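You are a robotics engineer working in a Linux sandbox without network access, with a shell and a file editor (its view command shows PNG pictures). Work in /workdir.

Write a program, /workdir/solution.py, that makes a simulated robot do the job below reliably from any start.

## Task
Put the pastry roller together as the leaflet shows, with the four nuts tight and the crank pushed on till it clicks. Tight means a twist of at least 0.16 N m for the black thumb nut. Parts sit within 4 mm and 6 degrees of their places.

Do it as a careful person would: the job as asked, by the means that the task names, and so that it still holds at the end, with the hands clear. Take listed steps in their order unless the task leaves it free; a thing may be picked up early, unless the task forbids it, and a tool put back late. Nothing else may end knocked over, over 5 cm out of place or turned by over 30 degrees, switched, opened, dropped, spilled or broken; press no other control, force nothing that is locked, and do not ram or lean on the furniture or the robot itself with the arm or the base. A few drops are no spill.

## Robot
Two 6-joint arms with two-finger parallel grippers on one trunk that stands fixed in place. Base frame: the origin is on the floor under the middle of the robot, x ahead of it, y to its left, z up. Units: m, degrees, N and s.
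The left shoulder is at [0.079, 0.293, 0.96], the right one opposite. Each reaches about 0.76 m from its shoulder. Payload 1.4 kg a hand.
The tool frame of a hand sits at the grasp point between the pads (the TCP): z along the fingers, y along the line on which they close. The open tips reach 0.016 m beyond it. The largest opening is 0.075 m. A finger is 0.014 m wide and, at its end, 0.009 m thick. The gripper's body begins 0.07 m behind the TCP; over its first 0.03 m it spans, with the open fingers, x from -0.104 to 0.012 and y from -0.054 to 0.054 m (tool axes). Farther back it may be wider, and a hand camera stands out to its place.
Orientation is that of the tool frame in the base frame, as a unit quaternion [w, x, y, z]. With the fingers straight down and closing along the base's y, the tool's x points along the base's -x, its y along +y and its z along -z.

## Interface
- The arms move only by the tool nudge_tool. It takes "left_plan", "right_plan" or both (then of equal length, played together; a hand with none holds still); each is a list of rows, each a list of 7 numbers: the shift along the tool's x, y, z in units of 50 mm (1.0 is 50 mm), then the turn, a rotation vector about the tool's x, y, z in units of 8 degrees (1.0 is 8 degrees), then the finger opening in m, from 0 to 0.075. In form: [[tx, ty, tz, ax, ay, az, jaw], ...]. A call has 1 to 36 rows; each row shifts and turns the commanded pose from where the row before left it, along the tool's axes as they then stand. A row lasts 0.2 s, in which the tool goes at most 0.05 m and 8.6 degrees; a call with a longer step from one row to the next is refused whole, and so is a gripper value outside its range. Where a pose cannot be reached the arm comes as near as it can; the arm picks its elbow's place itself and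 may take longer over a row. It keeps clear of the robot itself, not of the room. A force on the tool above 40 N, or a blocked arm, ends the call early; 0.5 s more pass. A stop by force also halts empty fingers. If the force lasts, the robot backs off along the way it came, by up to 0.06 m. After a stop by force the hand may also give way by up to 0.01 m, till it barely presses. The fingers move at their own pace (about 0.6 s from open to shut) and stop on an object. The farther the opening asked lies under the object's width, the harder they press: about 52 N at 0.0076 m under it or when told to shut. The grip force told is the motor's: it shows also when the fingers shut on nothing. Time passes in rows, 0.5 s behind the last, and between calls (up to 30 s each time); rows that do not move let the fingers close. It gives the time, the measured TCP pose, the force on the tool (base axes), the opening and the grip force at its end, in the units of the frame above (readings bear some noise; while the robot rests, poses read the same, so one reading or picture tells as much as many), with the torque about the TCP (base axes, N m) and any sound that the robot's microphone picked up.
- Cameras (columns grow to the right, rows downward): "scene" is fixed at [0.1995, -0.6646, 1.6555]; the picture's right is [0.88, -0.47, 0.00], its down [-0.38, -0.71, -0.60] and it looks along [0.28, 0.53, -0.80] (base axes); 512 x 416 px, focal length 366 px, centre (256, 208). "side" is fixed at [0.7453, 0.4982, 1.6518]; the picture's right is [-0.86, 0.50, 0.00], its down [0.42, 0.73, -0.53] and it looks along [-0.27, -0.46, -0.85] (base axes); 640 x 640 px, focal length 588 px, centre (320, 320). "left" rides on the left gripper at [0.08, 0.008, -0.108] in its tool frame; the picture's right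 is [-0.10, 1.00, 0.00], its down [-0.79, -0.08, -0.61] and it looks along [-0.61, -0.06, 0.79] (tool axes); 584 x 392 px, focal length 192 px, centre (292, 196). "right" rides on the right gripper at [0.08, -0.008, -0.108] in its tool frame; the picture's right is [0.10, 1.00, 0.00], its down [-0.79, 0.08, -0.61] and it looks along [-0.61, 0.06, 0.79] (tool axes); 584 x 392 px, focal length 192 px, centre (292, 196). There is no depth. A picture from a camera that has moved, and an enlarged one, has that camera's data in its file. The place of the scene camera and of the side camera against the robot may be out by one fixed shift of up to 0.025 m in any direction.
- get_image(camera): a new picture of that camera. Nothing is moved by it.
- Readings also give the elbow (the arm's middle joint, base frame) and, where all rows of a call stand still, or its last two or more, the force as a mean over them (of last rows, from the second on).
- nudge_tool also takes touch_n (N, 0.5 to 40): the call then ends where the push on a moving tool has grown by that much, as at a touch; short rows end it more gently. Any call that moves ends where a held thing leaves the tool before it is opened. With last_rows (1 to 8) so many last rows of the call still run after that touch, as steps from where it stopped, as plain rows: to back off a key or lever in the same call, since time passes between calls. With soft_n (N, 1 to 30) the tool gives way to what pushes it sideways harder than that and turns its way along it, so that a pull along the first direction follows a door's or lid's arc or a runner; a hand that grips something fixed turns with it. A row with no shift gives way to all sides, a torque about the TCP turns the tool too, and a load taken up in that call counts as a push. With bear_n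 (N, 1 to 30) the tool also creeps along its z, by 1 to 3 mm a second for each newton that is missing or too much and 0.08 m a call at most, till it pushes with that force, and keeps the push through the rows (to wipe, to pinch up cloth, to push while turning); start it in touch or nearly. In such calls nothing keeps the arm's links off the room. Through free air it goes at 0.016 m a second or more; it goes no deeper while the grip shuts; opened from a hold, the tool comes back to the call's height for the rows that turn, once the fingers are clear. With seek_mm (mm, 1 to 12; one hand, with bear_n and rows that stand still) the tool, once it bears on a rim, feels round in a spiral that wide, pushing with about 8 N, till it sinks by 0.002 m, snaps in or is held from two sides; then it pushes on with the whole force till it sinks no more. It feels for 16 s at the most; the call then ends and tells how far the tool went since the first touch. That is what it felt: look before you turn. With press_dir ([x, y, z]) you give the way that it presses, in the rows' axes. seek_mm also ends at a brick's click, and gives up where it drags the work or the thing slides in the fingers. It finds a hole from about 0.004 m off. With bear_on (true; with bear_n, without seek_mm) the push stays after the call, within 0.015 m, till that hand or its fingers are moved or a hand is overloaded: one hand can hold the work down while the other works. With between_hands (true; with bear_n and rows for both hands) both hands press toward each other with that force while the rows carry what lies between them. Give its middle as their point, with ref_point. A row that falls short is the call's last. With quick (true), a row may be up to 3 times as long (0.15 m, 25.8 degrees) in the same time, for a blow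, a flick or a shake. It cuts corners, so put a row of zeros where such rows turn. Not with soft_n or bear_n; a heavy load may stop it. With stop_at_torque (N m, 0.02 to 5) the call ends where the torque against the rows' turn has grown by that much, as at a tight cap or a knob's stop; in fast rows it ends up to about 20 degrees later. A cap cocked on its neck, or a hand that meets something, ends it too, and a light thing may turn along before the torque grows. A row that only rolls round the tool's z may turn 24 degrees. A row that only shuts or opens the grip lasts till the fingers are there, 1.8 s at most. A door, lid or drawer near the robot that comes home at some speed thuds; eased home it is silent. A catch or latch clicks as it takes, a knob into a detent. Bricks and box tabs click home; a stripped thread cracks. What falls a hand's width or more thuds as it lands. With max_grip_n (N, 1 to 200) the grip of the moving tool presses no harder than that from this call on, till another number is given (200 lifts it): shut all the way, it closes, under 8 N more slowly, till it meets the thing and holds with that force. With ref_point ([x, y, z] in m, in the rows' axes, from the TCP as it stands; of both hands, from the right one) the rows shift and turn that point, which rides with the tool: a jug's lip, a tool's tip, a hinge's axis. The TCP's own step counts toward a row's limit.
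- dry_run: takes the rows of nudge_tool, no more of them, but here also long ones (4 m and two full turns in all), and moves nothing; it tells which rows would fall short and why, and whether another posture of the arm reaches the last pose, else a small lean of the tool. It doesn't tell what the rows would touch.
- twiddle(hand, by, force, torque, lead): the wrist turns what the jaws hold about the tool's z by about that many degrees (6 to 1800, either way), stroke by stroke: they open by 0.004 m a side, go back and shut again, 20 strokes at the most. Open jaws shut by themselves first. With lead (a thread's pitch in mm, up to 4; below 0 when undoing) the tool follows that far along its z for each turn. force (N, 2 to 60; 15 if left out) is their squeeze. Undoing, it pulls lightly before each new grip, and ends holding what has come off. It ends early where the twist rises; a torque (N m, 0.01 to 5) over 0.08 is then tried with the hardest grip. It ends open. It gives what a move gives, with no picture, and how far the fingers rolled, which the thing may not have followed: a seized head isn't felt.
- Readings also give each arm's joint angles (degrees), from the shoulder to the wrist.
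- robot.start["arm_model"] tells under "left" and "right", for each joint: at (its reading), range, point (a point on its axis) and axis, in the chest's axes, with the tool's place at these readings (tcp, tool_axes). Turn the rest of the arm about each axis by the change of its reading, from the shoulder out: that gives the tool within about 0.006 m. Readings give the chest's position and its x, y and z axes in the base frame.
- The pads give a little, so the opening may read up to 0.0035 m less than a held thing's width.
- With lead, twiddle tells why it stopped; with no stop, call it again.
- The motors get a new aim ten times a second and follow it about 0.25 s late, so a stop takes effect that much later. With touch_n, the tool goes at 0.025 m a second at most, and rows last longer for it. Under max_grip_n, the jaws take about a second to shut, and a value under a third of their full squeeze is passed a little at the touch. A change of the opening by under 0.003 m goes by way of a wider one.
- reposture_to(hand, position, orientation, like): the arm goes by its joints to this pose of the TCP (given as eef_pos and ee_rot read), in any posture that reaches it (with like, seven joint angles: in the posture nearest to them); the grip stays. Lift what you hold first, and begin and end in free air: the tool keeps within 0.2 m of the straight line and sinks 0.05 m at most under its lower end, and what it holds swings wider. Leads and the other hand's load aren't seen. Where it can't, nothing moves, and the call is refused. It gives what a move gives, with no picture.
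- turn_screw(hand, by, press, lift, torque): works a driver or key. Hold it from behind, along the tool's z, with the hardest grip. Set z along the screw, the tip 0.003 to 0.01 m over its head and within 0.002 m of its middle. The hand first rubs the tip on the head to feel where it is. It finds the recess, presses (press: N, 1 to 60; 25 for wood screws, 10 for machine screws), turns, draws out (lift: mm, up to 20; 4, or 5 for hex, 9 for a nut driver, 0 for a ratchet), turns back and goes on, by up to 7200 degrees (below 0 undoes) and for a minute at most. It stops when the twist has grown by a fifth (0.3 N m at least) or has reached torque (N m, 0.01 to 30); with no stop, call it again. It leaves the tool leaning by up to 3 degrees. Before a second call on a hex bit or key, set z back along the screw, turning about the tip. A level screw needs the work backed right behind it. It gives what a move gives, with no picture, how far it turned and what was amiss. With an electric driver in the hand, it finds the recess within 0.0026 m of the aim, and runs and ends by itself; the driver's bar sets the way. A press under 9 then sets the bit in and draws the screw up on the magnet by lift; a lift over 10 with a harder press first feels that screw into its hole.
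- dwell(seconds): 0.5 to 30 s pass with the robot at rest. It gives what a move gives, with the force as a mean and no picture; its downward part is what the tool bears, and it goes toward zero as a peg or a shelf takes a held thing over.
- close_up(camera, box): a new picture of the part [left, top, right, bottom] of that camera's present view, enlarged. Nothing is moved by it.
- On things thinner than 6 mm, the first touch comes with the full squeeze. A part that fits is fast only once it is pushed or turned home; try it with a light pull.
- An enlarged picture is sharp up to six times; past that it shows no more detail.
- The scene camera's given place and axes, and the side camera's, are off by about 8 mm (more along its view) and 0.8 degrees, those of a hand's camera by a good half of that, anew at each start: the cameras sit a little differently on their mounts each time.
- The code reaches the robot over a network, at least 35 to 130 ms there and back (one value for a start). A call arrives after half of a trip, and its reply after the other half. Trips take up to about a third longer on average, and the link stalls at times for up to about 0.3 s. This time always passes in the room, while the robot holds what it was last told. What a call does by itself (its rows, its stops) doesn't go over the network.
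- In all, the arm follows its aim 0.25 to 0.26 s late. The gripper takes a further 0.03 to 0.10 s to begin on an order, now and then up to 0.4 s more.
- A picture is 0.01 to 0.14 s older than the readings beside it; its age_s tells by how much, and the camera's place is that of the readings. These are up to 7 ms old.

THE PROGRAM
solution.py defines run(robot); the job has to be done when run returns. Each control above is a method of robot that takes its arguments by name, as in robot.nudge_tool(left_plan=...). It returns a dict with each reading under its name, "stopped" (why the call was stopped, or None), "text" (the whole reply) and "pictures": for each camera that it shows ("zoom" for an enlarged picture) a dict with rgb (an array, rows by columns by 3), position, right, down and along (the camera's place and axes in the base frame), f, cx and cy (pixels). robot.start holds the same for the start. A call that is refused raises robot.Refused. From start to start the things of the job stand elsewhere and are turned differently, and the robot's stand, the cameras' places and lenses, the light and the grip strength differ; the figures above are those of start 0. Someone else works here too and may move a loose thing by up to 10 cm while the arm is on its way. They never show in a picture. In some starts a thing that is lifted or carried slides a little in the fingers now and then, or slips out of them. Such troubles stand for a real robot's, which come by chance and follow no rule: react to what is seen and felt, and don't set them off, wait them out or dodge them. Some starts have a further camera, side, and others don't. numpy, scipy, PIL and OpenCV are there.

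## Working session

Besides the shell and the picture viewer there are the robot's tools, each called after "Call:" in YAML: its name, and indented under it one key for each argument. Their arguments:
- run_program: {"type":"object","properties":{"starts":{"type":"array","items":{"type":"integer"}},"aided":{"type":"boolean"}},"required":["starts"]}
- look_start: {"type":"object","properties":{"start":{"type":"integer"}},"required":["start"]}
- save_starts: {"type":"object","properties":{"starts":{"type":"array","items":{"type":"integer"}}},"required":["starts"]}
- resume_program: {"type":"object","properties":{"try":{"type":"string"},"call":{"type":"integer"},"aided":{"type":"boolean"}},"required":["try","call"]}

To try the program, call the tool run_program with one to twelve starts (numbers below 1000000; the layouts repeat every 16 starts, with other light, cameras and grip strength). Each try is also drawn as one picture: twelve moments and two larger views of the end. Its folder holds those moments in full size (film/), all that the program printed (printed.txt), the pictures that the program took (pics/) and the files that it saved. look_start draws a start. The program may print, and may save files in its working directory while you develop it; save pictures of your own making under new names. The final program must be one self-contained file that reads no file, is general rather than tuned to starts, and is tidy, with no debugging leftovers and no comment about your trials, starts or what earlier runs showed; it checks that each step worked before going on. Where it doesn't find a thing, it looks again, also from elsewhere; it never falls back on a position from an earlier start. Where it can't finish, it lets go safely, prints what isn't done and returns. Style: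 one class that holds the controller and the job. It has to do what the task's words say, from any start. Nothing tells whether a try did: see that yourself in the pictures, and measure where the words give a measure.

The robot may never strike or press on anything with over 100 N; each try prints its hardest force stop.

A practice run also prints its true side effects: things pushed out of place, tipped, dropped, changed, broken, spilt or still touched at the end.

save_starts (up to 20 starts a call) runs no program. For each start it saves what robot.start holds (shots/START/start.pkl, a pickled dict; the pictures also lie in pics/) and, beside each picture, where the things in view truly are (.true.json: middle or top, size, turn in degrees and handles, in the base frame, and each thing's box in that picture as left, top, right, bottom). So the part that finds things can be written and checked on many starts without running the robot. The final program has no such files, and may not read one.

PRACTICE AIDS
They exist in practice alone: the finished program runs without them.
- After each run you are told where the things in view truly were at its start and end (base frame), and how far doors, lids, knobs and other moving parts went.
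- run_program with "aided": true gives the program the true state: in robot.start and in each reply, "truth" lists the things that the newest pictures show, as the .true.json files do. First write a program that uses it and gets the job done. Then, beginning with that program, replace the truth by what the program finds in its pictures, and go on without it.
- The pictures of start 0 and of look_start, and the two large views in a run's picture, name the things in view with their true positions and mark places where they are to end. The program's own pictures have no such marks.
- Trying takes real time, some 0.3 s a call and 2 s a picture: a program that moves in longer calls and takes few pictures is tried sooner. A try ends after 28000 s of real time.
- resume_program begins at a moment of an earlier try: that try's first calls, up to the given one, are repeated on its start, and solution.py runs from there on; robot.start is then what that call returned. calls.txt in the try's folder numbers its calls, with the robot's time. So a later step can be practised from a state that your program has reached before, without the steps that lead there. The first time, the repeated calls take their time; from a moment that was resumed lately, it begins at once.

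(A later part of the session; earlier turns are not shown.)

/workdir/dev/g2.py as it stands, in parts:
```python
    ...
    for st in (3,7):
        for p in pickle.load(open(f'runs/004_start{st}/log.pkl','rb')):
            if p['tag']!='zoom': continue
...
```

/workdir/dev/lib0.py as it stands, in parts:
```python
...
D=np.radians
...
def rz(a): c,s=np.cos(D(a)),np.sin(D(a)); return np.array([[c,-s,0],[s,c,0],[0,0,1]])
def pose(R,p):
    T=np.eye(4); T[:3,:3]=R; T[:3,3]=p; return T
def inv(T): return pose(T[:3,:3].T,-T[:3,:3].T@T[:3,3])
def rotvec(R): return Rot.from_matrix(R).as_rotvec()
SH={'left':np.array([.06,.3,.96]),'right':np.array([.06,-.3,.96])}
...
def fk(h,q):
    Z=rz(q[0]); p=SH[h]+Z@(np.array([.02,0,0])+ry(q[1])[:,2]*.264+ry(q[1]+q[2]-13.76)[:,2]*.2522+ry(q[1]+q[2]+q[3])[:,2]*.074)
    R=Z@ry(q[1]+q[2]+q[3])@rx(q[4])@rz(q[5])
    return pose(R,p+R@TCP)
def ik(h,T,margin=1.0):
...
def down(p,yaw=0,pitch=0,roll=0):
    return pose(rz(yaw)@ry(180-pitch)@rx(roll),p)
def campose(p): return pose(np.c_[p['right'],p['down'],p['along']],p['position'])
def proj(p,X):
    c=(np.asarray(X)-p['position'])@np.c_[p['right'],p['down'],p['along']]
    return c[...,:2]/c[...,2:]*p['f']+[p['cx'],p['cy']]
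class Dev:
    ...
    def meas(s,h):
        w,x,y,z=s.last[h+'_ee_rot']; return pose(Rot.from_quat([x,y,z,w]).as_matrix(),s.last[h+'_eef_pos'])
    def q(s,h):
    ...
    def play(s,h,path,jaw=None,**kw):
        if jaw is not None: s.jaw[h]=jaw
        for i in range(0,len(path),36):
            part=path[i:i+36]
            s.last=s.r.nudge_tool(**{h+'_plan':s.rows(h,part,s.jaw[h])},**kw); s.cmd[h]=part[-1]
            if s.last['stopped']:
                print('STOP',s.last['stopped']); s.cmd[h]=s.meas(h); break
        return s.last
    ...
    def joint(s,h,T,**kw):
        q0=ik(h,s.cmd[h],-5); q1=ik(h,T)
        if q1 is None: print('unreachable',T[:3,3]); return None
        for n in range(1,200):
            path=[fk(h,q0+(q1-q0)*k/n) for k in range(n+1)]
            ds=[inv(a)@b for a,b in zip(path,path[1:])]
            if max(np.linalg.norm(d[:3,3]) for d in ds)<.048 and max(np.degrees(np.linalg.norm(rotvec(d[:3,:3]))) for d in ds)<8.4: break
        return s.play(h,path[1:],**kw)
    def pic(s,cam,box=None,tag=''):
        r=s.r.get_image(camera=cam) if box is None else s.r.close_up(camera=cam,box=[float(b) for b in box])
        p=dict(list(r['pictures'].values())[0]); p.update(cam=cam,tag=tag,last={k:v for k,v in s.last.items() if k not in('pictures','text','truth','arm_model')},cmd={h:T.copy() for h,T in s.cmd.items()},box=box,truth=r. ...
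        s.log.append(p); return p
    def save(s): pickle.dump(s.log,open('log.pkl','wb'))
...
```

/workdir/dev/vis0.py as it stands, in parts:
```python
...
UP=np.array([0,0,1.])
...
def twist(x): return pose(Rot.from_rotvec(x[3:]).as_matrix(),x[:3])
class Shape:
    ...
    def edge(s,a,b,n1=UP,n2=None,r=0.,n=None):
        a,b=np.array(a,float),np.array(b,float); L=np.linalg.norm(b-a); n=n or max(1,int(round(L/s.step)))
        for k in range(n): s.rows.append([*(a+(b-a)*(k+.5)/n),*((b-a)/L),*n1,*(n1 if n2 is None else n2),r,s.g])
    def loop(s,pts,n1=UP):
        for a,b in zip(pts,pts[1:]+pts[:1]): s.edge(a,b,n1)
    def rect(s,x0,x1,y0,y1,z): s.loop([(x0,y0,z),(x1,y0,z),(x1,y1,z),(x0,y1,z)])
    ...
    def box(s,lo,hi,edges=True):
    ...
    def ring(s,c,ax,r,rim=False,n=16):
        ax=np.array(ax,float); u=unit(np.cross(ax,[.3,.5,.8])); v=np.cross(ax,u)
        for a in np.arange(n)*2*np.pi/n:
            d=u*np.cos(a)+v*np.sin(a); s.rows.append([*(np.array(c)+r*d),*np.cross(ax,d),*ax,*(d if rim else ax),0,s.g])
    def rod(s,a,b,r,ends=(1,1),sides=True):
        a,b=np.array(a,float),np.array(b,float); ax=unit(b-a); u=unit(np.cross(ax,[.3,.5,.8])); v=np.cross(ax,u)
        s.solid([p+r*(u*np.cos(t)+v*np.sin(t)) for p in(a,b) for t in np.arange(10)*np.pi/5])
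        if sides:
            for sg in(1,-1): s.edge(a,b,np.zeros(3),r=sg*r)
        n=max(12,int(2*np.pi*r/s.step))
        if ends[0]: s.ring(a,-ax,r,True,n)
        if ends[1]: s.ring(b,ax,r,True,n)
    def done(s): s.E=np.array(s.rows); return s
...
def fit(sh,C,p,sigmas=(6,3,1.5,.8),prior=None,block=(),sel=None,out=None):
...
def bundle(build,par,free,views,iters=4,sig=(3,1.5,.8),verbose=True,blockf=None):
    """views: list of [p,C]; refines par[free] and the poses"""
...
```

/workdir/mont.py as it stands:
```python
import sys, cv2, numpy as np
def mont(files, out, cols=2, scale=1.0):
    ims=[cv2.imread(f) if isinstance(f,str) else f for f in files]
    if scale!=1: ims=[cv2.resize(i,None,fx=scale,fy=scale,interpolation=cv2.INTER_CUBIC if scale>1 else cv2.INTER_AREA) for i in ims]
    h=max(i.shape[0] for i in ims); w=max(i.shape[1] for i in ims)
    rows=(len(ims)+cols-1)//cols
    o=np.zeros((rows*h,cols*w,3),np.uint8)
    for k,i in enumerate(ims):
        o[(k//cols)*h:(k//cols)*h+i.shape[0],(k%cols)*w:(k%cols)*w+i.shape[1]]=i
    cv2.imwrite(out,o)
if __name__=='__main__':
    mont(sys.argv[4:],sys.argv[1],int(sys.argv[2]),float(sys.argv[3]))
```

View /workdir/v/a.png

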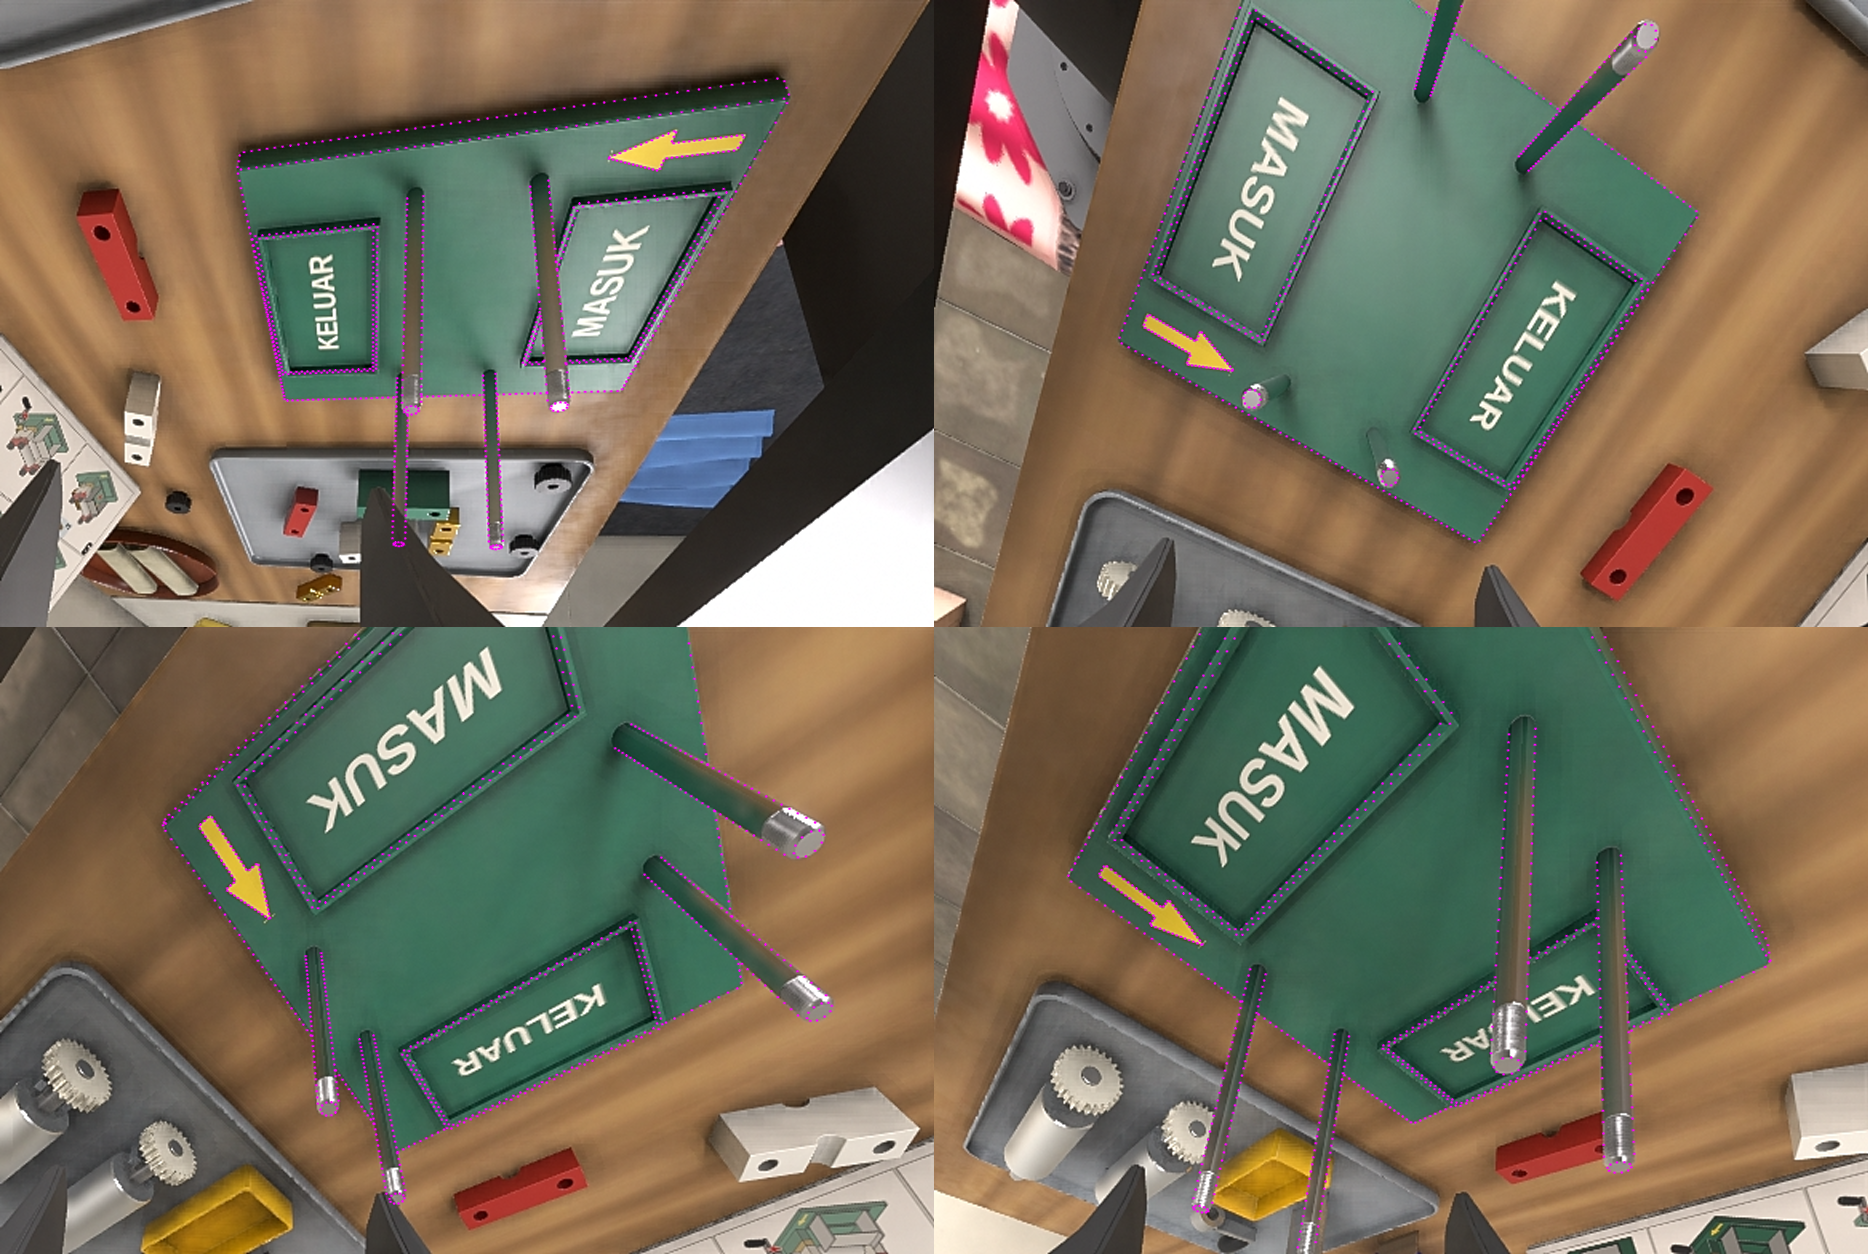

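```bash
cd /workdir; cat > dev/g3.py <<'EOF'
import sys; sys.path[:0]=['dev','.']
from vis0 import *
from mont import mont
def build(q):
    q={k:v/1e3 for k,v in q.items()}; t=q['t']
    s=Shape(.004); s.box([-q['px'],-q['py'],q['b']],[q['px'],q['py'],t])
    for a in(1,-1):
        for b in(1,-1):
            x,y=a*q['sx'],b*q['sy']
            s.g=1; s.rod([x,y,t],[x,y,q['top']-.002],q['sr'],(0,0)); s.ring([x,y,q['top']],UP,q['tr'],n=10)
    s.g=2
    for y0,y1 in((q['k0'],q['k1']),(-q['m1'],-q['m0'])):
        h=t+q['fh']; w=q['fw']; X=q['fx']
        s.box([-X,y0,t],[X,y1,h]); s.solids.pop(); s.rect(-X+w,X-w,y0+w,y1-w,h)
        c=[(-X+w,y0+w,t),(X-w,y0+w,t),(X-w,y1-w,t),(-X+w,y1-w,t)]
        for a,b,n in zip(c,c[1:]+c[:1],([0,1,0],[-1,0,0],[0,-1,0],[1,0,0])): s.edge(a,b,np.array(n))
        for lo,hi in(([-X,y0],[X,y0+w]),([-X,y1-w],[X,y1]),([-X,y0],[-X+w,y1]),([X-w,y0],[X,y1])): s.box(lo+[t],hi+[h],False)
    x=q['ax']; z=t+q['az']; s.g=3
    s.step=.002; s.loop([(x-q['aw'],q['a0'],z),(x+q['aw'],q['a0'],z),(x+q['aw'],q['a1'],z),(x+q['ah'],q['a1'],z),(x,q['a2'],z),(x-q['ah'],q['a1'],z),(x-q['aw'],q['a1'],z)])
    return s.done()
par=dict(px=94.7,py=114.7,b=3,t=15,sx=70,sy=28,sr=3.9,top=145,tr=3,k0=46,k1=112,m0=46,m1=110,fh=5,fw=3,fx=59.5,ax=78.3,az=0.5,aw=3.4,ah=9.3,a0=-105.2,a1=-78,a2=-54.3)
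def tool(p):
    l=p['last']; h=p['cam']; w,x,y,z=l[h+'_ee_rot']; return pose(Rot.from_quat([x,y,z,w]).as_matrix(),l[h+'_eef_pos'])
if __name__=='__main__':
    views=[]; sh=build(par); rng=np.random.default_rng(0)
    for st in (3,7,1,12):
        for p in pickle.load(open(f'runs/004_start{st}/log.pkl','rb')):
            if p['tag']!='zoom': continue
            t=[t for t in p['truth'] if 'base' in t['name']][0]; B=pose(rz(t['yaw']),t['centre'][:2]+[.74])
            T=tool(p); M=inv(T)@campose(p); res=[]
            for k in range(14):
                C=inv(T@twist(np.r_[0,0,0,rng.normal(0,D(2),3)]*(k>0))@M)@B
                C,sc=fit(sh,C,p,(16,10,6),sel=[0,3]); C,sc=fit(sh,C,p,(4,2.5,1.5),sel=[0,1,3]); res.append((sc,C))
                if sc>.6 and k>2: break
            sc,C=max(res,key=lambda r:r[0]); p['st']=st; p['B']=B; p.pop('img'); views.append([p,C])
    free=[k for k in par if k not in('sx','t')]
    sh,scs=bundle(build,par,free,views,3,(2,1.2),False)
    print(np.round(scs,2))
    sh,scs=bundle(build,par,free,views,6,(1.2,.8),False); print({k:round(float(v),2) for k,v in par.items()}, np.mean(scs))
    pickle.dump([(dict(p,rgb=None),C,s) for (p,C),s in zip(views,scs)],open('dev/views.pkl','wb'))
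EOF
time python3 dev/g3.py
cat > dev/g4.py <<'EOF'
import sys; sys.path[:0]=['dev','.']
from g3 import *
V=pickle.load(open('dev/views.pkl','rb'))
np.set_printoptions(suppress=True,linewidth=200,precision=1)
for p,C,s in V:
    if p['st']!=3: continue
    T=tool(p); M=inv(T)@campose(p); Tt=p['B']@inv(C)@inv(M); e=inv(T)@Tt
    print(p['cam'][0],round(s,2),ik(p['cam'],T,-9).round(0),'tool mm',e[:3,3]*1e3,'deg',np.degrees(rotvec(e[:3,:3])),'world mm',(Tt[:3,3]-T[:3,3])*1e3,np.degrees(rotvec(Tt[:3,:3]@T[:3,:3].T)))
EOF
python3 dev/g4.py
```

```text
[0.82 0.87 0.75 0.62 0.83 0.77 0.71 0.74 0.83 0.74 0.57 0.7  0.76 0.71
 0.57 0.72 0.49 0.72 0.75 0.73 0.42 0.71 0.79 0.82 0.73 0.59 0.85 0.77
 0.55 0.74 0.81 0.75 0.78 0.7  0.24 0.7  0.78 0.28 0.23 0.58 0.76 0.72
 0.37 0.32 0.74 0.35 0.74 0.76 0.77 0.32 0.77 0.73 0.68 0.71 0.75 0.47
 0.75 0.73 0.78 0.77 0.79 0.77 0.81 0.69 0.75 0.81 0.86 0.4  0.82 0.89
 0.78 0.8  0.6  0.44 0.6  0.77 0.76 0.58 0.55 0.8  0.65 0.69 0.37 0.34
 0.62 0.66 0.64 0.39]
{'px': 94.57, 'py': 114.78, 'b': 2.12, 't': 15.0, 'sx': 70.0, 'sy': 28.05, 'sr': 3.88, 'top': 144.93, 'tr': 3.01, 'k0': 45.21, 'k1': 110.76, 'm0': 46.28, 'm1': 109.15, 'fh': 4.81, 'fw': 2.45, 'fx': 58.57, 'ax': 78.16, 'az': 1.14, 'aw': 3.49, 'ah': 9.39, 'a0': -105.34, 'a1': -78.1, 'a2': -54.16} 0.5709947388704182
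r 0.71 [14. 13. 88. 80. 12. 12.] tool mm [ 2.   0.  -3.2] deg [-0.5  0.7  2. ] world mm [-2.1  0.7  3.1] [ 0.5  0.3 -2.1]
r 0.69 [-14.  -1. 116.  58. -14. 106.] tool mm [ 2.2  2.1 -4.7] deg [1.3 0.4 2.3] world mm [ 2.  -0.2  5.2] [ 1.4  1.4 -1.8]
r 0.62 [ 33. -25. 140.  32.   8.  29.] tool mm [ 5.7 -5.6 -2.2] deg [0.  1.3 2. ] world mm [-5.6 -5.7 -2.1] [ 1.   1.6 -1.5]
r 0.47 [-13.  10.  91.  68. -29. -83.] tool mm [34.3 -4.2 -1.3] deg [-2.6 -7.5  4.7] world mm [ -4.1 -30.8 -15.2] [ 8.9  1.8 -1.8]
r 0.72 [ -4.  16.  89.  82. -11.  63.] tool mm [ 0.5  3.  -7.6] deg [0.5 0.6 2.5] world mm [3.4 0.1 7.4] [ 0.1  1.2 -2.4]
r 0.64 [ 17. -10. 112.  74.  13.  61.] tool mm [ 0.  -2.1 -2. ] deg [0.6 1.2 2.2] world mm [-1.8 -1.1  2. ] [ 0.7  0.9 -2.3]
r 0.61 [ 46.  16.  98.  79.  30. 103.] tool mm [-1.7 -0.9  1.4] deg [1.  0.3 2.1] world mm [ 0.4 -2.3 -0.2] [ 0.2 -0.1 -2.3]
r 0.62 [ 37. -11. 123.  47.  -2.  22.] tool mm [ 5.6 -4.8 -3.4] deg [0.2 1.6 2.1] world mm [-4.7 -6.6  0.6] [-0.1  2.  -1.7]
r 0.72 [-25. -39. 134.  59. -25. -49.] tool mm [ 4.2  2.2 -0.7] deg [-1.3 -0.3  2.8] world mm [-4.4  0.  -2. ] [ 2.6  0.9 -1.5]
r 0.63 [  4.  -4. 110.  71.  -9.  93.] tool mm [-1.8  0.5 -4.4] deg [0.8 0.6 2.5] world mm [ 0.3 -2.5  4.1] [ 0.7  1.2 -2.3]
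r 0.42 [ -0.  15.  86.  78.  -5. -20.] tool mm [ 29.  -46.7  32.7] deg [-15.2  -6.5   2.6] world mm [-10.6 -50.7 -37.5] [16.6 -0.8 -2.2]
r 0.58 [ 38.   7. 103.  71.  18.  44.] tool mm [ 1.5 -3.7 -0.6] deg [0.5 1.3 2.1] world mm [-2.  -3.3  1.1] [ 0.   0.7 -2.4]
r 0.65 [43. 24. 75. 83. 19. 35.] tool mm [ 3.6 -3.1 -0.2] deg [0.5 1.  2.1] world mm [-3.2 -3.5  0.4] [-0.1  0.4 -2.4]
r 0.6 [ 22.  -0. 112.  77.  -2. 100.] tool mm [-2.1  1.2 -2.1] deg [0.7 0.  2.3] world mm [ 1.9 -1.7  1.9] [-0.5  0.7 -2.2]
l 0.63 [-32.  19.  87.  67.  25. -99.] tool mm [-5.1  3.9  3.9] deg [-1.4 -2.3  0.8] world mm [-2.2  4.1 -5.9] [ 2.5 -0.1 -1.2]
l 0.64 [-57.  17.  91.  51. -19. -16.] tool mm [3.1 8.7 4.7] deg [-1.7  1.5  2.6] world mm [ 4.8  8.4 -3.8] [ 3.2  0.  -1.2]
l 0.39 [-70.  16.  91.  64. -28. -85.] tool mm [-26.6   3.6 -15.7] deg [-3.8  4.2  3.2] world mm [13.3 11.1 25.9] [ 3.5  5.2 -1.6]
l 0.6 [-73.  45.  45.  70.  -9. -25.] tool mm [ 1.8 12.9  6.9] deg [-2.2  1.7  2. ] world mm [10.   8.2 -7.2] [ 3.2 -0.9 -1.1]
l 0.6 [ -36.   30.   80.   46.   22. -112.] tool mm [-5.4  4.7  5.2] deg [-1.7 -2.7  1.1] world mm [-2.   2.8 -8.1] [ 3.2  0.1 -1. ]
l 0.63 [-32.  23.  80.  76.  26. -76.] tool mm [-3.   4.7  3.6] deg [-2.  -1.4  0.9] world mm [-2.1  3.8 -5. ] [ 2.1 -0.1 -1.5]
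l 0.33 [-54.   7. 103.  55.   3. -90.] tool mm [  6.   17.6 -25.2] deg [ 0.1 -3.   2.3] world mm [-17.5  16.5  20.1] [ 1.9 -3.  -1.4]
l 0.63 [-61.  16.  85.  52. -17. -13.] tool mm [3.5 9.3 4.9] deg [-1.5  1.7  2.5] world mm [ 6.3  7.9 -4.6] [ 3.2 -0.3 -1.1]
real	0m56.189s
user	0m54.675s
sys	0m1.635s
```

```bash
cd /workdir; cat > dev/g5.py <<'EOF'
import sys; sys.path[:0]=['dev','.']
from g3 import *
from scipy.optimize import least_squares
V=pickle.load(open('dev/views.pkl','rb'))
np.set_printoptions(suppress=True,linewidth=200,precision=2)
def feats(q):
    s=lambda a:np.sin(D(a))
    return s(q[1]),s(q[1]+q[2]-13.76),s(q[1]+q[2]+q[3])
for st in (3,7,1,12):
  for h in('right','left'):
    vs=[(p,C) for p,C,s in V if p['st']==st and p['cam']==h and s>.53]
    dat=[(ik(h,tool(p),-9),inv(tool(p))@campose(p),p['B']@inv(C),tool(p)) for p,C in vs]
    for name,n in(('off',0),('off+base6',1),('sag',2)):
        def res(x,full=False):
            out=[]
            for q,M,Tc,T in dat:
                dq=x[:6].copy(); a,b,c=feats(q)
                if n>=2: dq[1]+=x[18]*a+x[19]*b+x[20]*c; dq[2]+=x[21]*b+x[22]*c; dq[3]+=x[23]*c
                W=np.eye(4)
                if n>=1: W=pose(np.eye(3),SH[h])@twist(np.r_[x[12:15]/1e3,D(x[15:18])])@pose(np.eye(3),-SH[h])
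                else: W=twist(np.r_[x[12:14]/1e3,0,0,0,0])
                e=inv(W@fk(h,q+dq))@Tc@inv(M@twist(np.r_[x[6:9]/1e3,D(x[9:12])]))
                out.append(np.r_[e[:3,3]*1e3,np.degrees(rotvec(e[:3,:3]))*4])
            if full: return np.array(out)/[1,1,1,4,4,4]
            return np.r_[np.ravel(out),x[:6]/3,x[6:9]/4,x[9:12]/.5,x[12:15]/(3 if n else 1),x[15:18]/2,x[18:]/2]
        r=least_squares(res,np.zeros(24),loss='soft_l1'); e=res(r.x,True)
        print(st,h[0],len(vs),name,'rms',np.sqrt((e**2).mean(0)),'dq',r.x[:6],'mount',r.x[6:12],r.x[12:18] if n else '',r.x[18:] if n>1 else '')
EOF
python3 dev/g5.py
```

```text
3 r 12 off rms [0.8  0.82 1.24 0.25 0.28 0.16] dq [-0.15 -0.4   1.17  0.25 -0.66  2.13] mount [ 0.73  1.62 -5.9  -0.09 -0.02  0.02]  
3 r 12 off+base6 rms [0.71 0.75 0.75 0.16 0.25 0.15] dq [ 0.05 -0.06  1.1   0.46 -0.94  2.39] mount [ 0.47  2.35 -5.97  0.01  0.02  0.07] [ 6.65 -4.84 -1.34 -0.28 -0.63  0.02] 
3 r 12 sag rms [0.76 0.47 0.74 0.15 0.22 0.13] dq [ 0.1   0.04  0.12  0.94 -1.06  2.43] mount [ 0.09  0.55 -3.4  -0.06 -0.1  -0.01] [ 5.55 -5.36 -1.01 -0.34 -0.54  0.05] [ 0.08  0.   -0.64  0.17  0.51  0.87]
3 l 6 off rms [0.97 0.71 0.94 0.22 0.25 0.12] dq [ 0.48  1.37 -1.33  2.41 -1.23  2.26] mount [ 2.45 -3.   -0.37 -0.53 -0.1  -0.12]  
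3 l 6 off+base6 rms [0.72 0.43 0.5  0.22 0.09 0.09] dq [ 0.22 -0.47  0.15  1.74 -0.61  1.88] mount [ 2.35 -1.21 -0.3  -0.35  0.03 -0.01] [ 4.45 -3.69  0.54  1.18  0.05  0.1 ] 
3 l 6 sag rms [0.74 0.34 0.2  0.17 0.08 0.08] dq [ 0.28 -0.35  0.21  1.61 -0.43  1.93] mount [ 2.03 -1.78  0.64 -0.47  0.12  0.07] [ 4.12 -3.85  0.47  1.22  0.06  0.12] [ 0.16 -0.27 -0.15 -0.04 -0.46  1.17]
7 r 12 off rms [2.32 1.92 3.1  0.53 0.39 0.34] dq [-0.8  -0.11  1.42  1.08 -2.08 -2.21] mount [-5.21  0.55  8.56 -0.26  0.15  0.19]  
7 r 12 off+base6 rms [2.08 2.19 2.13 0.38 0.34 0.32] dq [-0.43  0.21  0.85  1.75 -2.7  -1.97] mount [-5.57  1.4   8.62 -0.02  0.24  0.26] [11.35 -1.67 -3.13 -0.68 -0.79 -0.19] 
7 r 12 sag rms [1.98 2.04 2.06 0.39 0.32 0.31] dq [-0.47 -0.04  0.14  1.82 -2.78 -2.03] mount [-5.9  -0.04 10.35 -0.05  0.19  0.23] [10.77 -1.61 -1.74 -0.71 -0.76 -0.21] [-0.35  0.33 -0.72  0.46  0.02  0.93]
7 l 3 off rms [0.47 0.67 0.84 0.21 0.14 0.09] dq [-0.93 -2.27  2.88 -3.84 -0.76 -2.06] mount [-3.24 -0.08 -0.35 -0.6  -0.44 -0.23]  
7 l 3 off+base6 rms [0.34 0.39 0.85 0.15 0.12 0.1 ] dq [-0.42 -1.38  2.49 -3.64 -0.08 -2.05] mount [-3.25  1.29  0.79 -0.23 -0.25 -0.12] [-1.54 -0.5  -0.58  0.36 -1.34 -0.19] 
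7 l 3 sag rms [0.51 0.32 0.58 0.08 0.07 0.06] dq [-0.36 -1.19  1.51 -3.32 -0.41 -1.93] mount [-3.    0.01  1.76  0.01 -0.27 -0.14] [-1.28 -0.53 -0.73  0.33 -1.21 -0.16] [ 0.76 -0.51 -0.77  0.61  0.35  1.03]
1 r 11 off rms [0.87 0.65 1.26 0.19 0.21 0.16] dq [ 0.34 -0.59  1.4  -2.56  0.83  0.6 ] mount [-3.95  0.97 10.19  0.02  0.02  0.17]  
1 r 11 off+base6 rms [0.72 0.42 0.83 0.16 0.18 0.09] dq [ 0.19  0.11  0.65 -1.94  0.56  0.66] mount [-4.14  0.84 10.53  0.08  0.09  0.22] [-4.83 -0.51 -2.68 -0.07 -0.73  0.08] 
1 r 11 sag rms [0.73 0.44 0.72 0.12 0.16 0.1 ] dq [ 0.19  0.19  0.51 -1.91  0.54  0.65] mount [-4.23  0.68 10.66  0.1   0.08  0.22] [-4.53 -0.39 -3.27 -0.07 -0.76  0.08] [ 0.33 -0.18 -0.18  0.1  -0.14  0.57]
1 l 8 off rms [0.89 0.99 1.7  0.15 0.32 0.15] dq [-0.24 -0.33  0.54 -2.74 -0.51  1.42] mount [ 3.31  6.04  1.   -0.25 -0.21 -0.23]  
1 l 8 off+base6 rms [0.64 0.69 0.78 0.21 0.19 0.08] dq [-0.03 -0.64  0.52 -2.66  0.23  1.29] mount [ 3.86  6.14  0.87 -0.36 -0.15 -0.19] [-9.14 -0.32 -0.04  0.8  -0.4  -0.01] 
1 l 8 sag rms [0.78 0.72 0.6  0.18 0.15 0.08] dq [ 0.01 -0.78  0.61 -2.76  0.24  1.34] mount [ 3.64  6.23  1.13 -0.34 -0.17 -0.2 ] [-8.58 -1.22 -0.53  0.79 -0.43  0.  ] [ 0.52 -0.38  0.18  0.22 -0.27  0.59]
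12 r 10 off rms [1.31 0.49 1.88 0.38 0.36 0.18] dq [-0.48 -0.61  1.35 -3.24 -1.1   1.53] mount [-7.89 -0.1  -8.68 -0.26  0.05  0.29]  
12 r 10 off+base6 rms [1.03 0.4  1.21 0.21 0.37 0.15] dq [-0.43  0.36  0.72 -2.82 -1.5   1.49] mount [-8.15 -0.08 -8.16 -0.21  0.13  0.36] [-10.07  -0.56  -1.64  -0.18  -0.93  -0.19] 
12 r 10 sag rms [0.83 0.39 1.19 0.18 0.4  0.14] dq [-0.43  0.49  0.33 -2.61 -1.5   1.48] mount [-8.15 -1.11 -7.01 -0.2   0.13  0.35] [-10.92  -1.21  -0.98  -0.2   -0.91  -0.19] [ 0.08  0.02 -0.1  -0.05  0.64 -0.11]
12 l 5 off rms [0.46 1.97 1.15 0.3  0.13 0.1 ] dq [ 0.26  1.6  -0.71  2.06 -1.4   0.54] mount [ 3.6  -0.23 -3.31  0.38  0.12 -0.02]  
12 l 5 off+base6 rms [0.24 0.78 0.89 0.23 0.11 0.09] dq [-0.22  1.34  0.44  2.08 -1.23  0.02] mount [ 4.63  0.16 -1.11  0.04  0.06 -0.09] [11.85 -1.32 -0.65 -0.47 -0.83 -0.1 ] 
12 l 5 sag rms [0.19 0.63 0.54 0.06 0.1  0.1 ] dq [-0.2   0.63 -0.25  2.53 -1.32  0.03] mount [ 4.54 -0.53  0.43  0.28  0.09 -0.06] [11.22 -0.67 -0.47 -0.24 -0.42 -0.09] [0.35 0.25 0.48 0.06 0.19 0.75]
```

```bash
cd /workdir; cat >> dev/lib0.py <<'EOF'
def look_pose(h,target,az,el,dist,rng,zmin=.9):
    """camera at azimuth/elevation from target; returns reachable tool pose"""
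    eye=np.array(target)+dist*np.array([np.cos(D(az))*np.cos(D(el)),np.sin(D(az))*np.cos(D(el)),np.sin(D(el))]); best=None
    for k in range(3000):
        R=down([0,0,0],rng.uniform(-180,180),rng.uniform(-50,50),rng.uniform(-40,40))[:3,:3]
        C=np.array([[0,1,0],[-.79,0,-.61],[-.61,0,.79]])@R.T@(np.array(target)-eye)
        uv=C[:2]/C[2]*192+[292,196]
        if C[2]<0 or not(190<uv[0]<394 and 70<uv[1]<135): continue
        T=pose(R,eye-R@[.08,0,-.108]); q=ik(h,T,3)
        if q is None or T[2,3]<zmin or T[0,3]<.2 or eye[0]<.17: continue
        c=np.hypot(uv[0]-292,uv[1]-130)+abs(q[5])*.3+abs(q[4])
        if best is None or c<best[0]: best=(c,T)
    return best and best[1]
def zoom_box(p,X,half):
    u=proj(p,X); H,W=p['rgb'].shape[:2]; d=(np.array(X)-p['position'])@p['along']; r=max(half/d*p['f'],H/12); r=min(r,H/2); w=r*W/H
    x=np.clip(u[0],w,W-w); y=np.clip(u[1],r,H-r); return [x-w,y-r,x+w,y+r]
EOF
cat > dev/e2.py <<'EOF'
def run(robot):
    d=Dev(robot); rng=np.random.default_rng(1)
    def safe(h,T):
        up=fk(h,[0,0,95,75,0,0]); q0=ik(h,d.cmd[h],-5); q=ik(h,T)
        if min(fk(h,q0+(q-q0)*k)[2,3] for k in np.linspace(0,1,20))<min(T[2,3],d.cmd[h][2,3])-.015: d.joint(h,up)
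        d.joint(h,T)
    for h in('left','right'):
        for g in(.075,.05,.025,0.):
            d.play(h,[d.cmd[h]]*4,jaw=g); d.pic(h,tag='fing'); d.pic(h,[192,140,392,274],tag='fingz')
        d.play(h,[d.cmd[h]]*4,jaw=.075)
    for h,name,X,half,views in (('right','crank',[.45,-.535,.755],.06,[(90,35,.2),(180,60,.2),(0,85,.2),(-90,50,.2),(130,45,.2)]),
        ('right','roll',[.32,-.465,.767],.12,[(180,80,.27),(180,50,.27),(-90,45,.27),(90,55,.27)]),
        ('right','rollend',[.286,-.565,.767],.03,[(-90,35,.2),(-120,60,.2),(180,80,.2)]),
        ('right','feed',[.554,-.425,.79],.08,[(180,50,.27),(120,50,.27),(-130,50,.27),(180,80,.27)]),
        ('right','pan',[.44,-.405,.757],.07,[(180,55,.24),(120,60,.24),(180,85,.24)]),
        ('left','mid',[.414,.167,.764],.05,[(180,50,.2),(100,45,.2),(0,88,.2)]),
        ('left','low',[.349,.167,.754],.05,[(170,50,.2),(100,55,.2)]),
        ('left','cap',[.493,.12,.754],.05,[(170,40,.22),(100,75,.2)]),
        ('left','nut',[.266,.201,.753],.03,[(100,40,.18),(0,88,.2)]),
        ('left','riser',[.397,.264,.764],.05,[(140,50,.2),(0,88,.2)])):
        for az,el,dist in views:
            T=look_pose(h,X,az,el,dist,rng,.83 if name!='feed' else .87)
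            if T is None: print('no',name,az,el); continue
            safe(h,T); p=d.pic(h,tag=name+'_f'); d.pic(h,zoom_box(p,X,half),tag=name)
    d.joint('left',fk('left',[60,0,95,80,0,0]))
    sc=robot.start['pictures']['scene']
    for g in (.075,0.):
      for yaw,roll,pitch in((55,0,0),(-35,0,0),(-125,0,0)):
        T=down([.36,-.42,.93],yaw,pitch,roll)
        if ik('right',T) is None: print('no',yaw); continue
        safe('right',T); d.play('right',[d.cmd['right']]*4,jaw=g); d.pic('scene',zoom_box(sc,T[:3,3]+[0,0,.07],.13),tag='grip')
    d.save()
EOF
cat dev/lib0.py dev/e2.py > solution.py
```

```text
(no output)
```

Call:
run_program:
  starts: [3]

```text
start 3: the program ran to its end; ended at 131 s after 129 calls; force stops 0; side effects: none; picture: runs/005_start3/film.png
truly, at the start (base frame, m): pastry roller base middle [0.352, -0.164, 0.812], turned -93.0 degrees; riser block middle [0.397, 0.264, 0.764], turned 96.0 degrees; riser block middle [0.387, 0.063, 0.764], turned -94.0 degrees; lower bearing middle [0.349, 0.167, 0.754], turned 174.0 degrees; lower bearing middle [0.507, 0.365, 0.75], turned 137.0 degrees; middle bearing middle [0.597, -0.067, 0.76], turned -24.0 degrees; middle bearing middle [0.414, 0.167, 0.764], turned 99.0 degrees; bearing cap middle [0.493, 0.12, 0.754], turned 160.0 degrees; bearing cap middle [0.548, -0.218, 0.75], turned 175.0 degrees; long drive roller middle [0.286, -0.467, 0.767], turned 180.0 degrees; short top roller middle [0.361, -0.458, 0.767], turned 180.0 degrees; feed table middle [0.554, -0.425, 0.789], turned 2.0 degrees; flour pan middle [0.44, -0.405, 0.757], turned -90.0 degrees; black thumb nut middle [0.488, 0.261, 0.753], turned -9.0 degrees; black thumb nut middle [0.266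, 0.201, 0.753], turned 145.0 degrees; black thumb nut middle [0.625, 0.1, 0.749], turned 77.0 degrees
truly, at the end (base frame, m): pastry roller base middle [0.352, -0.164, 0.812], turned -93.0 degrees; riser block middle [0.397, 0.264, 0.764], turned 96.0 degrees; riser block middle [0.387, 0.063, 0.764], turned -94.0 degrees; lower bearing middle [0.349, 0.167, 0.754], turned 174.0 degrees; lower bearing middle [0.507, 0.365, 0.75], turned 137.0 degrees; middle bearing middle [0.597, -0.067, 0.76], turned -24.0 degrees; middle bearing middle [0.414, 0.167, 0.764], turned 99.0 degrees; bearing cap middle [0.493, 0.12, 0.754], turned 160.0 degrees; bearing cap middle [0.548, -0.218, 0.75], turned 175.0 degrees; long drive roller middle [0.286, -0.467, 0.767], turned 180.0 degrees; short top roller middle [0.361, -0.458, 0.767], turned 180.0 degrees; feed table middle [0.482, -0.423, 0.786], turned 73.0 degrees; flour pan middle [0.44, -0.405, 0.757], turned -90.0 degrees; black thumb nut middle [0.488, 0.261, 0.753], turned -9.0 degrees; black thumb nut middle [0.266, 0.201, 0.753], turned 145.0 degrees; black thumb nut middle [0.625, 0.1, 0.749], turned 77.0 degrees
no roll 180 50
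no rollend -90 35
```

```bash
cd /workdir; cat > dev/showlog.py <<'EOF'
import sys; sys.path[:0]=['dev','.']
import pickle; from mont import mont; import cv2
L=pickle.load(open(sys.argv[1]+'/log.pkl','rb')); tags=sys.argv[4:]
ims=[]
for k,p in enumerate(L):
    if p['tag'] in tags:
        im=p['rgb'][:,:,::-1].copy(); cv2.putText(im,f"{k} {p['tag']}",(4,14),0,.5,(255,0,255)); ims.append(im)
mont(ims,'v/a.png',int(sys.argv[2]),float(sys.argv[3]))
EOF
python3 dev/showlog.py runs/005_start3 3 1 crank rollend roll; cp v/a.png v/b.png; python3 dev/showlog.py runs/005_start3 3 1 grip
```

```text
(no output)
```

View /workdir/v/b.png

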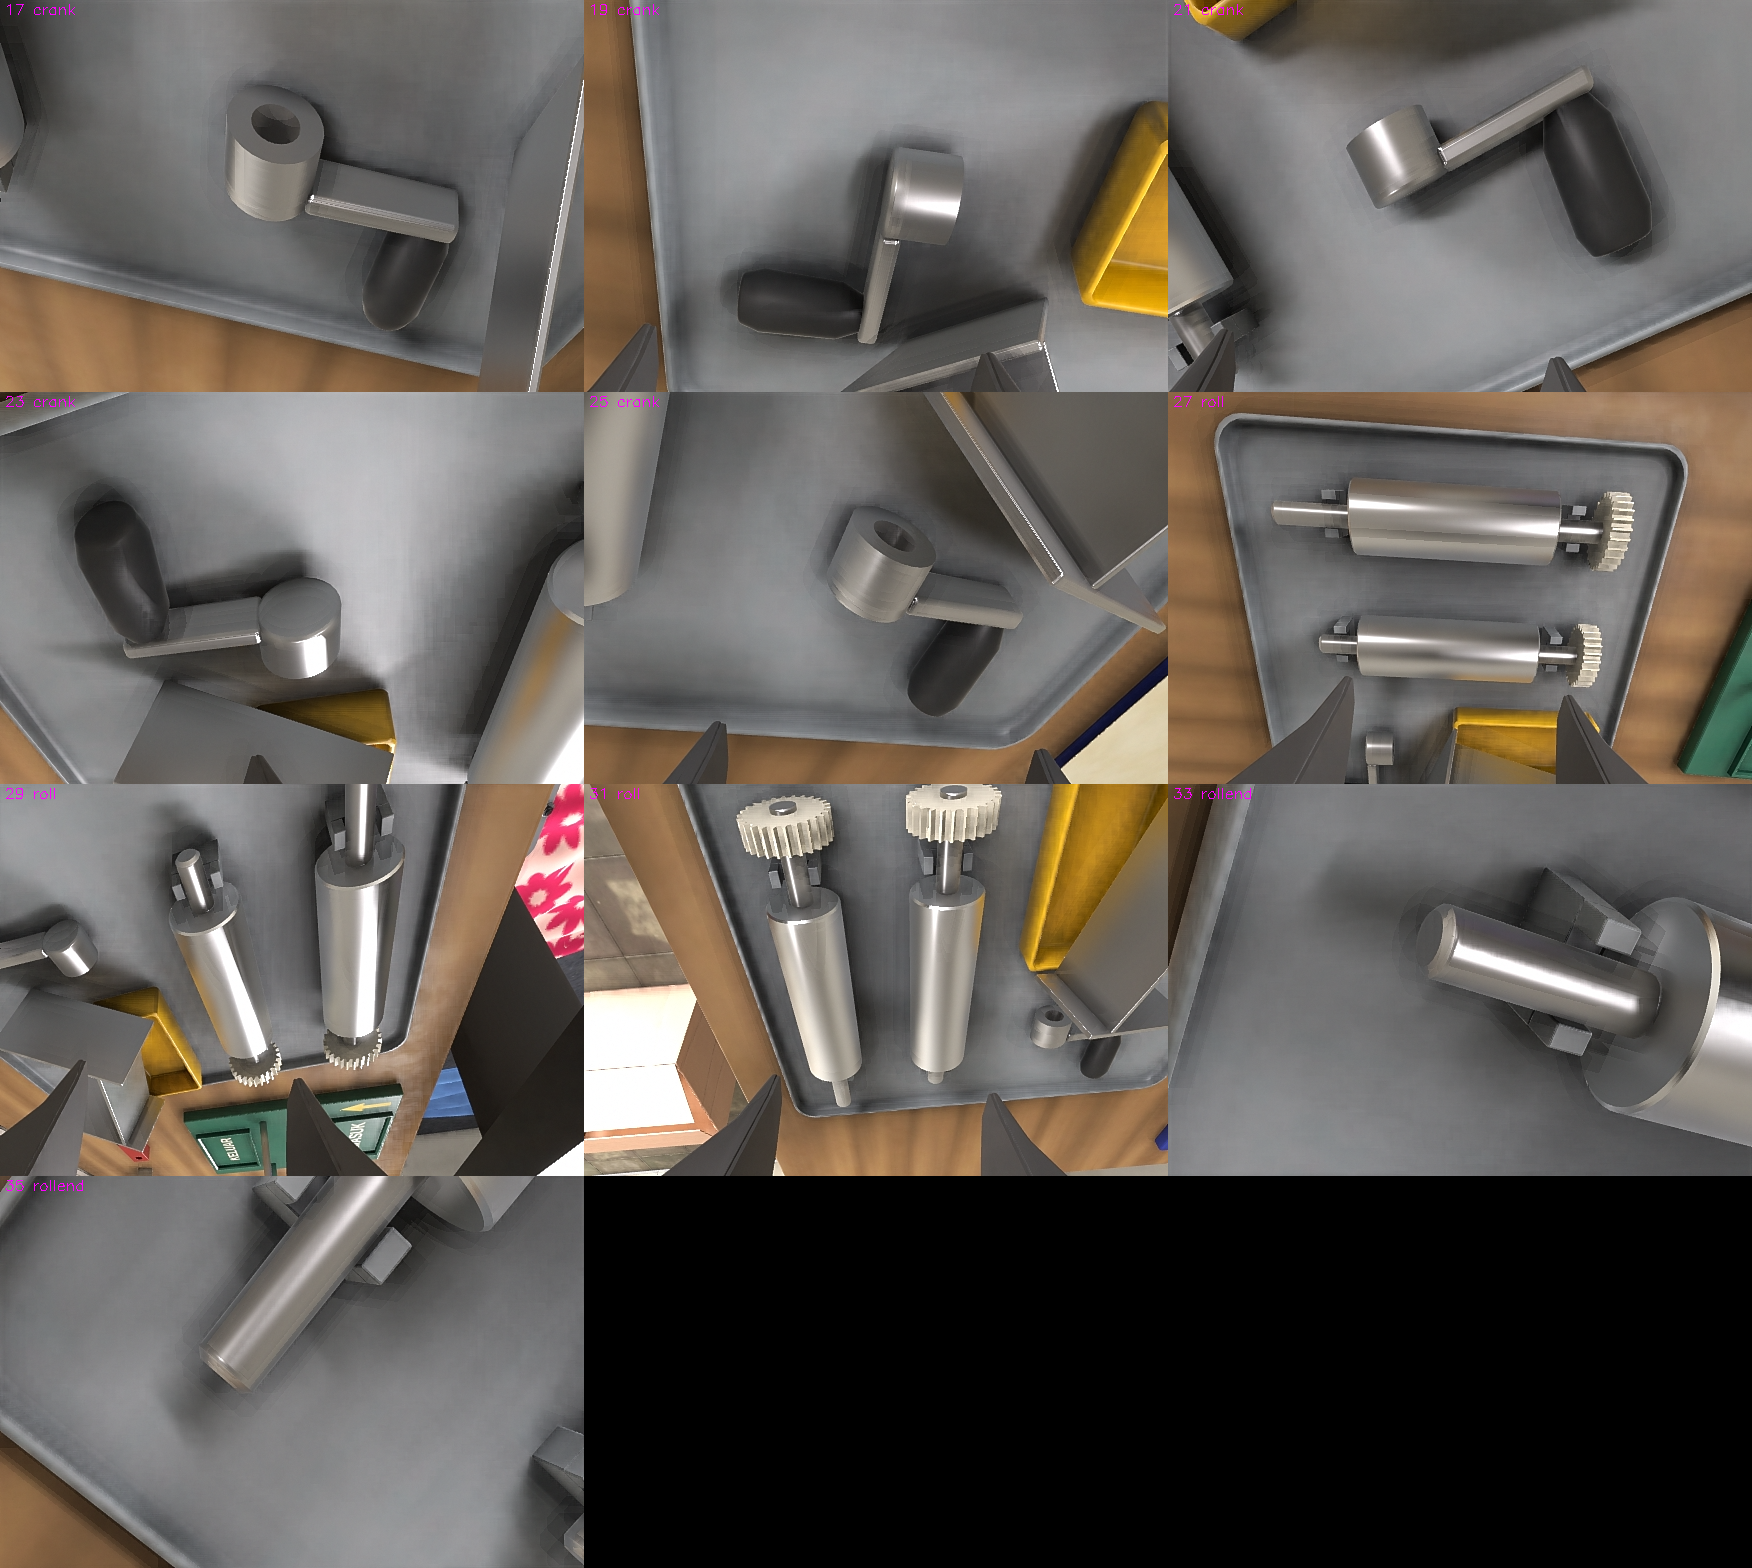

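View /workdir/v/a.png

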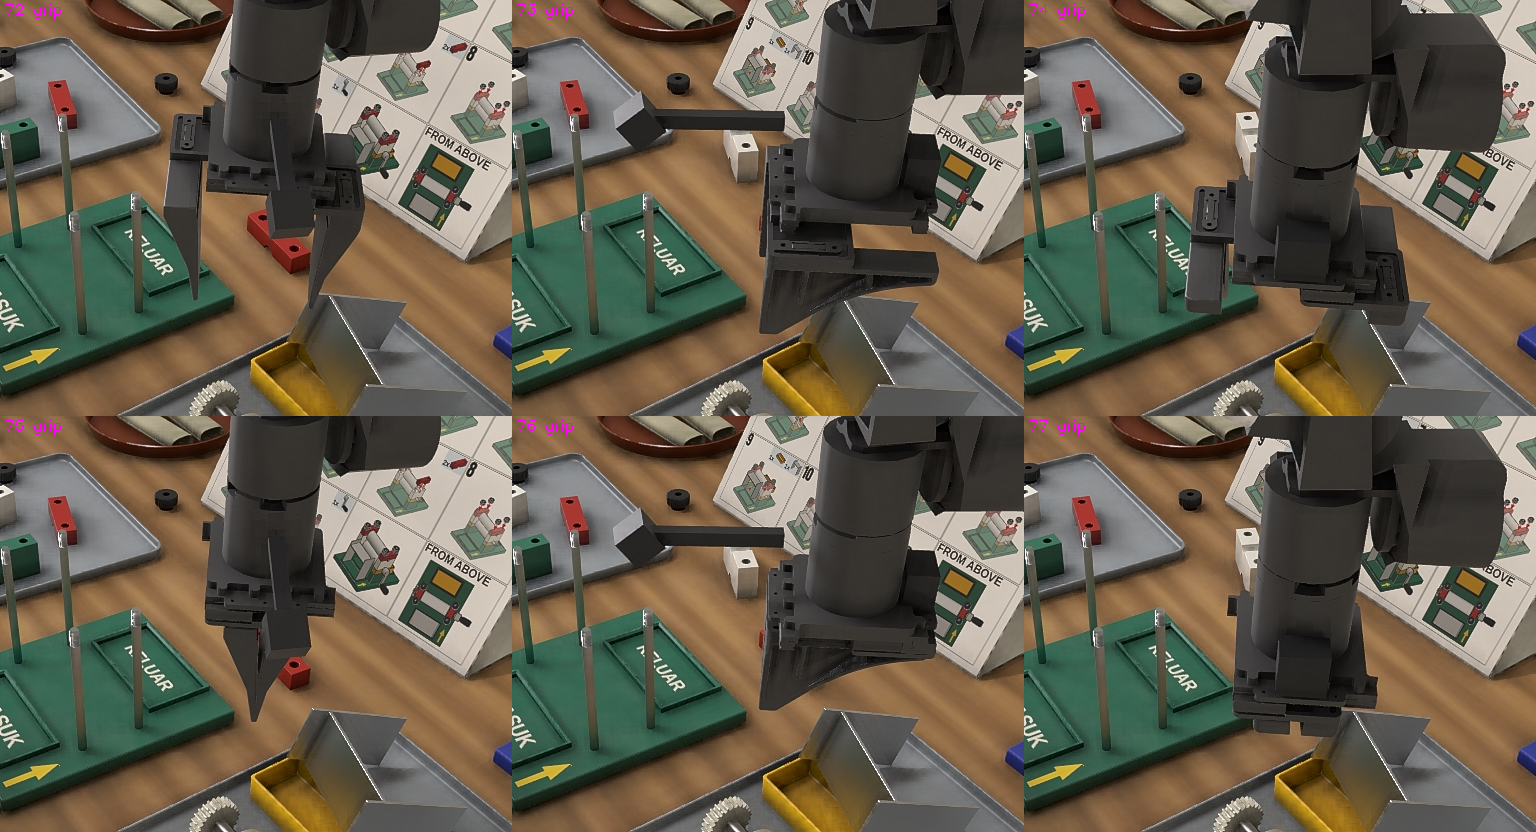

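```bash
cd /workdir; python3 dev/showlog.py runs/005_start3 4 0.85 feed pan mid low cap nut riser fingz
```

```text
(no output)
```

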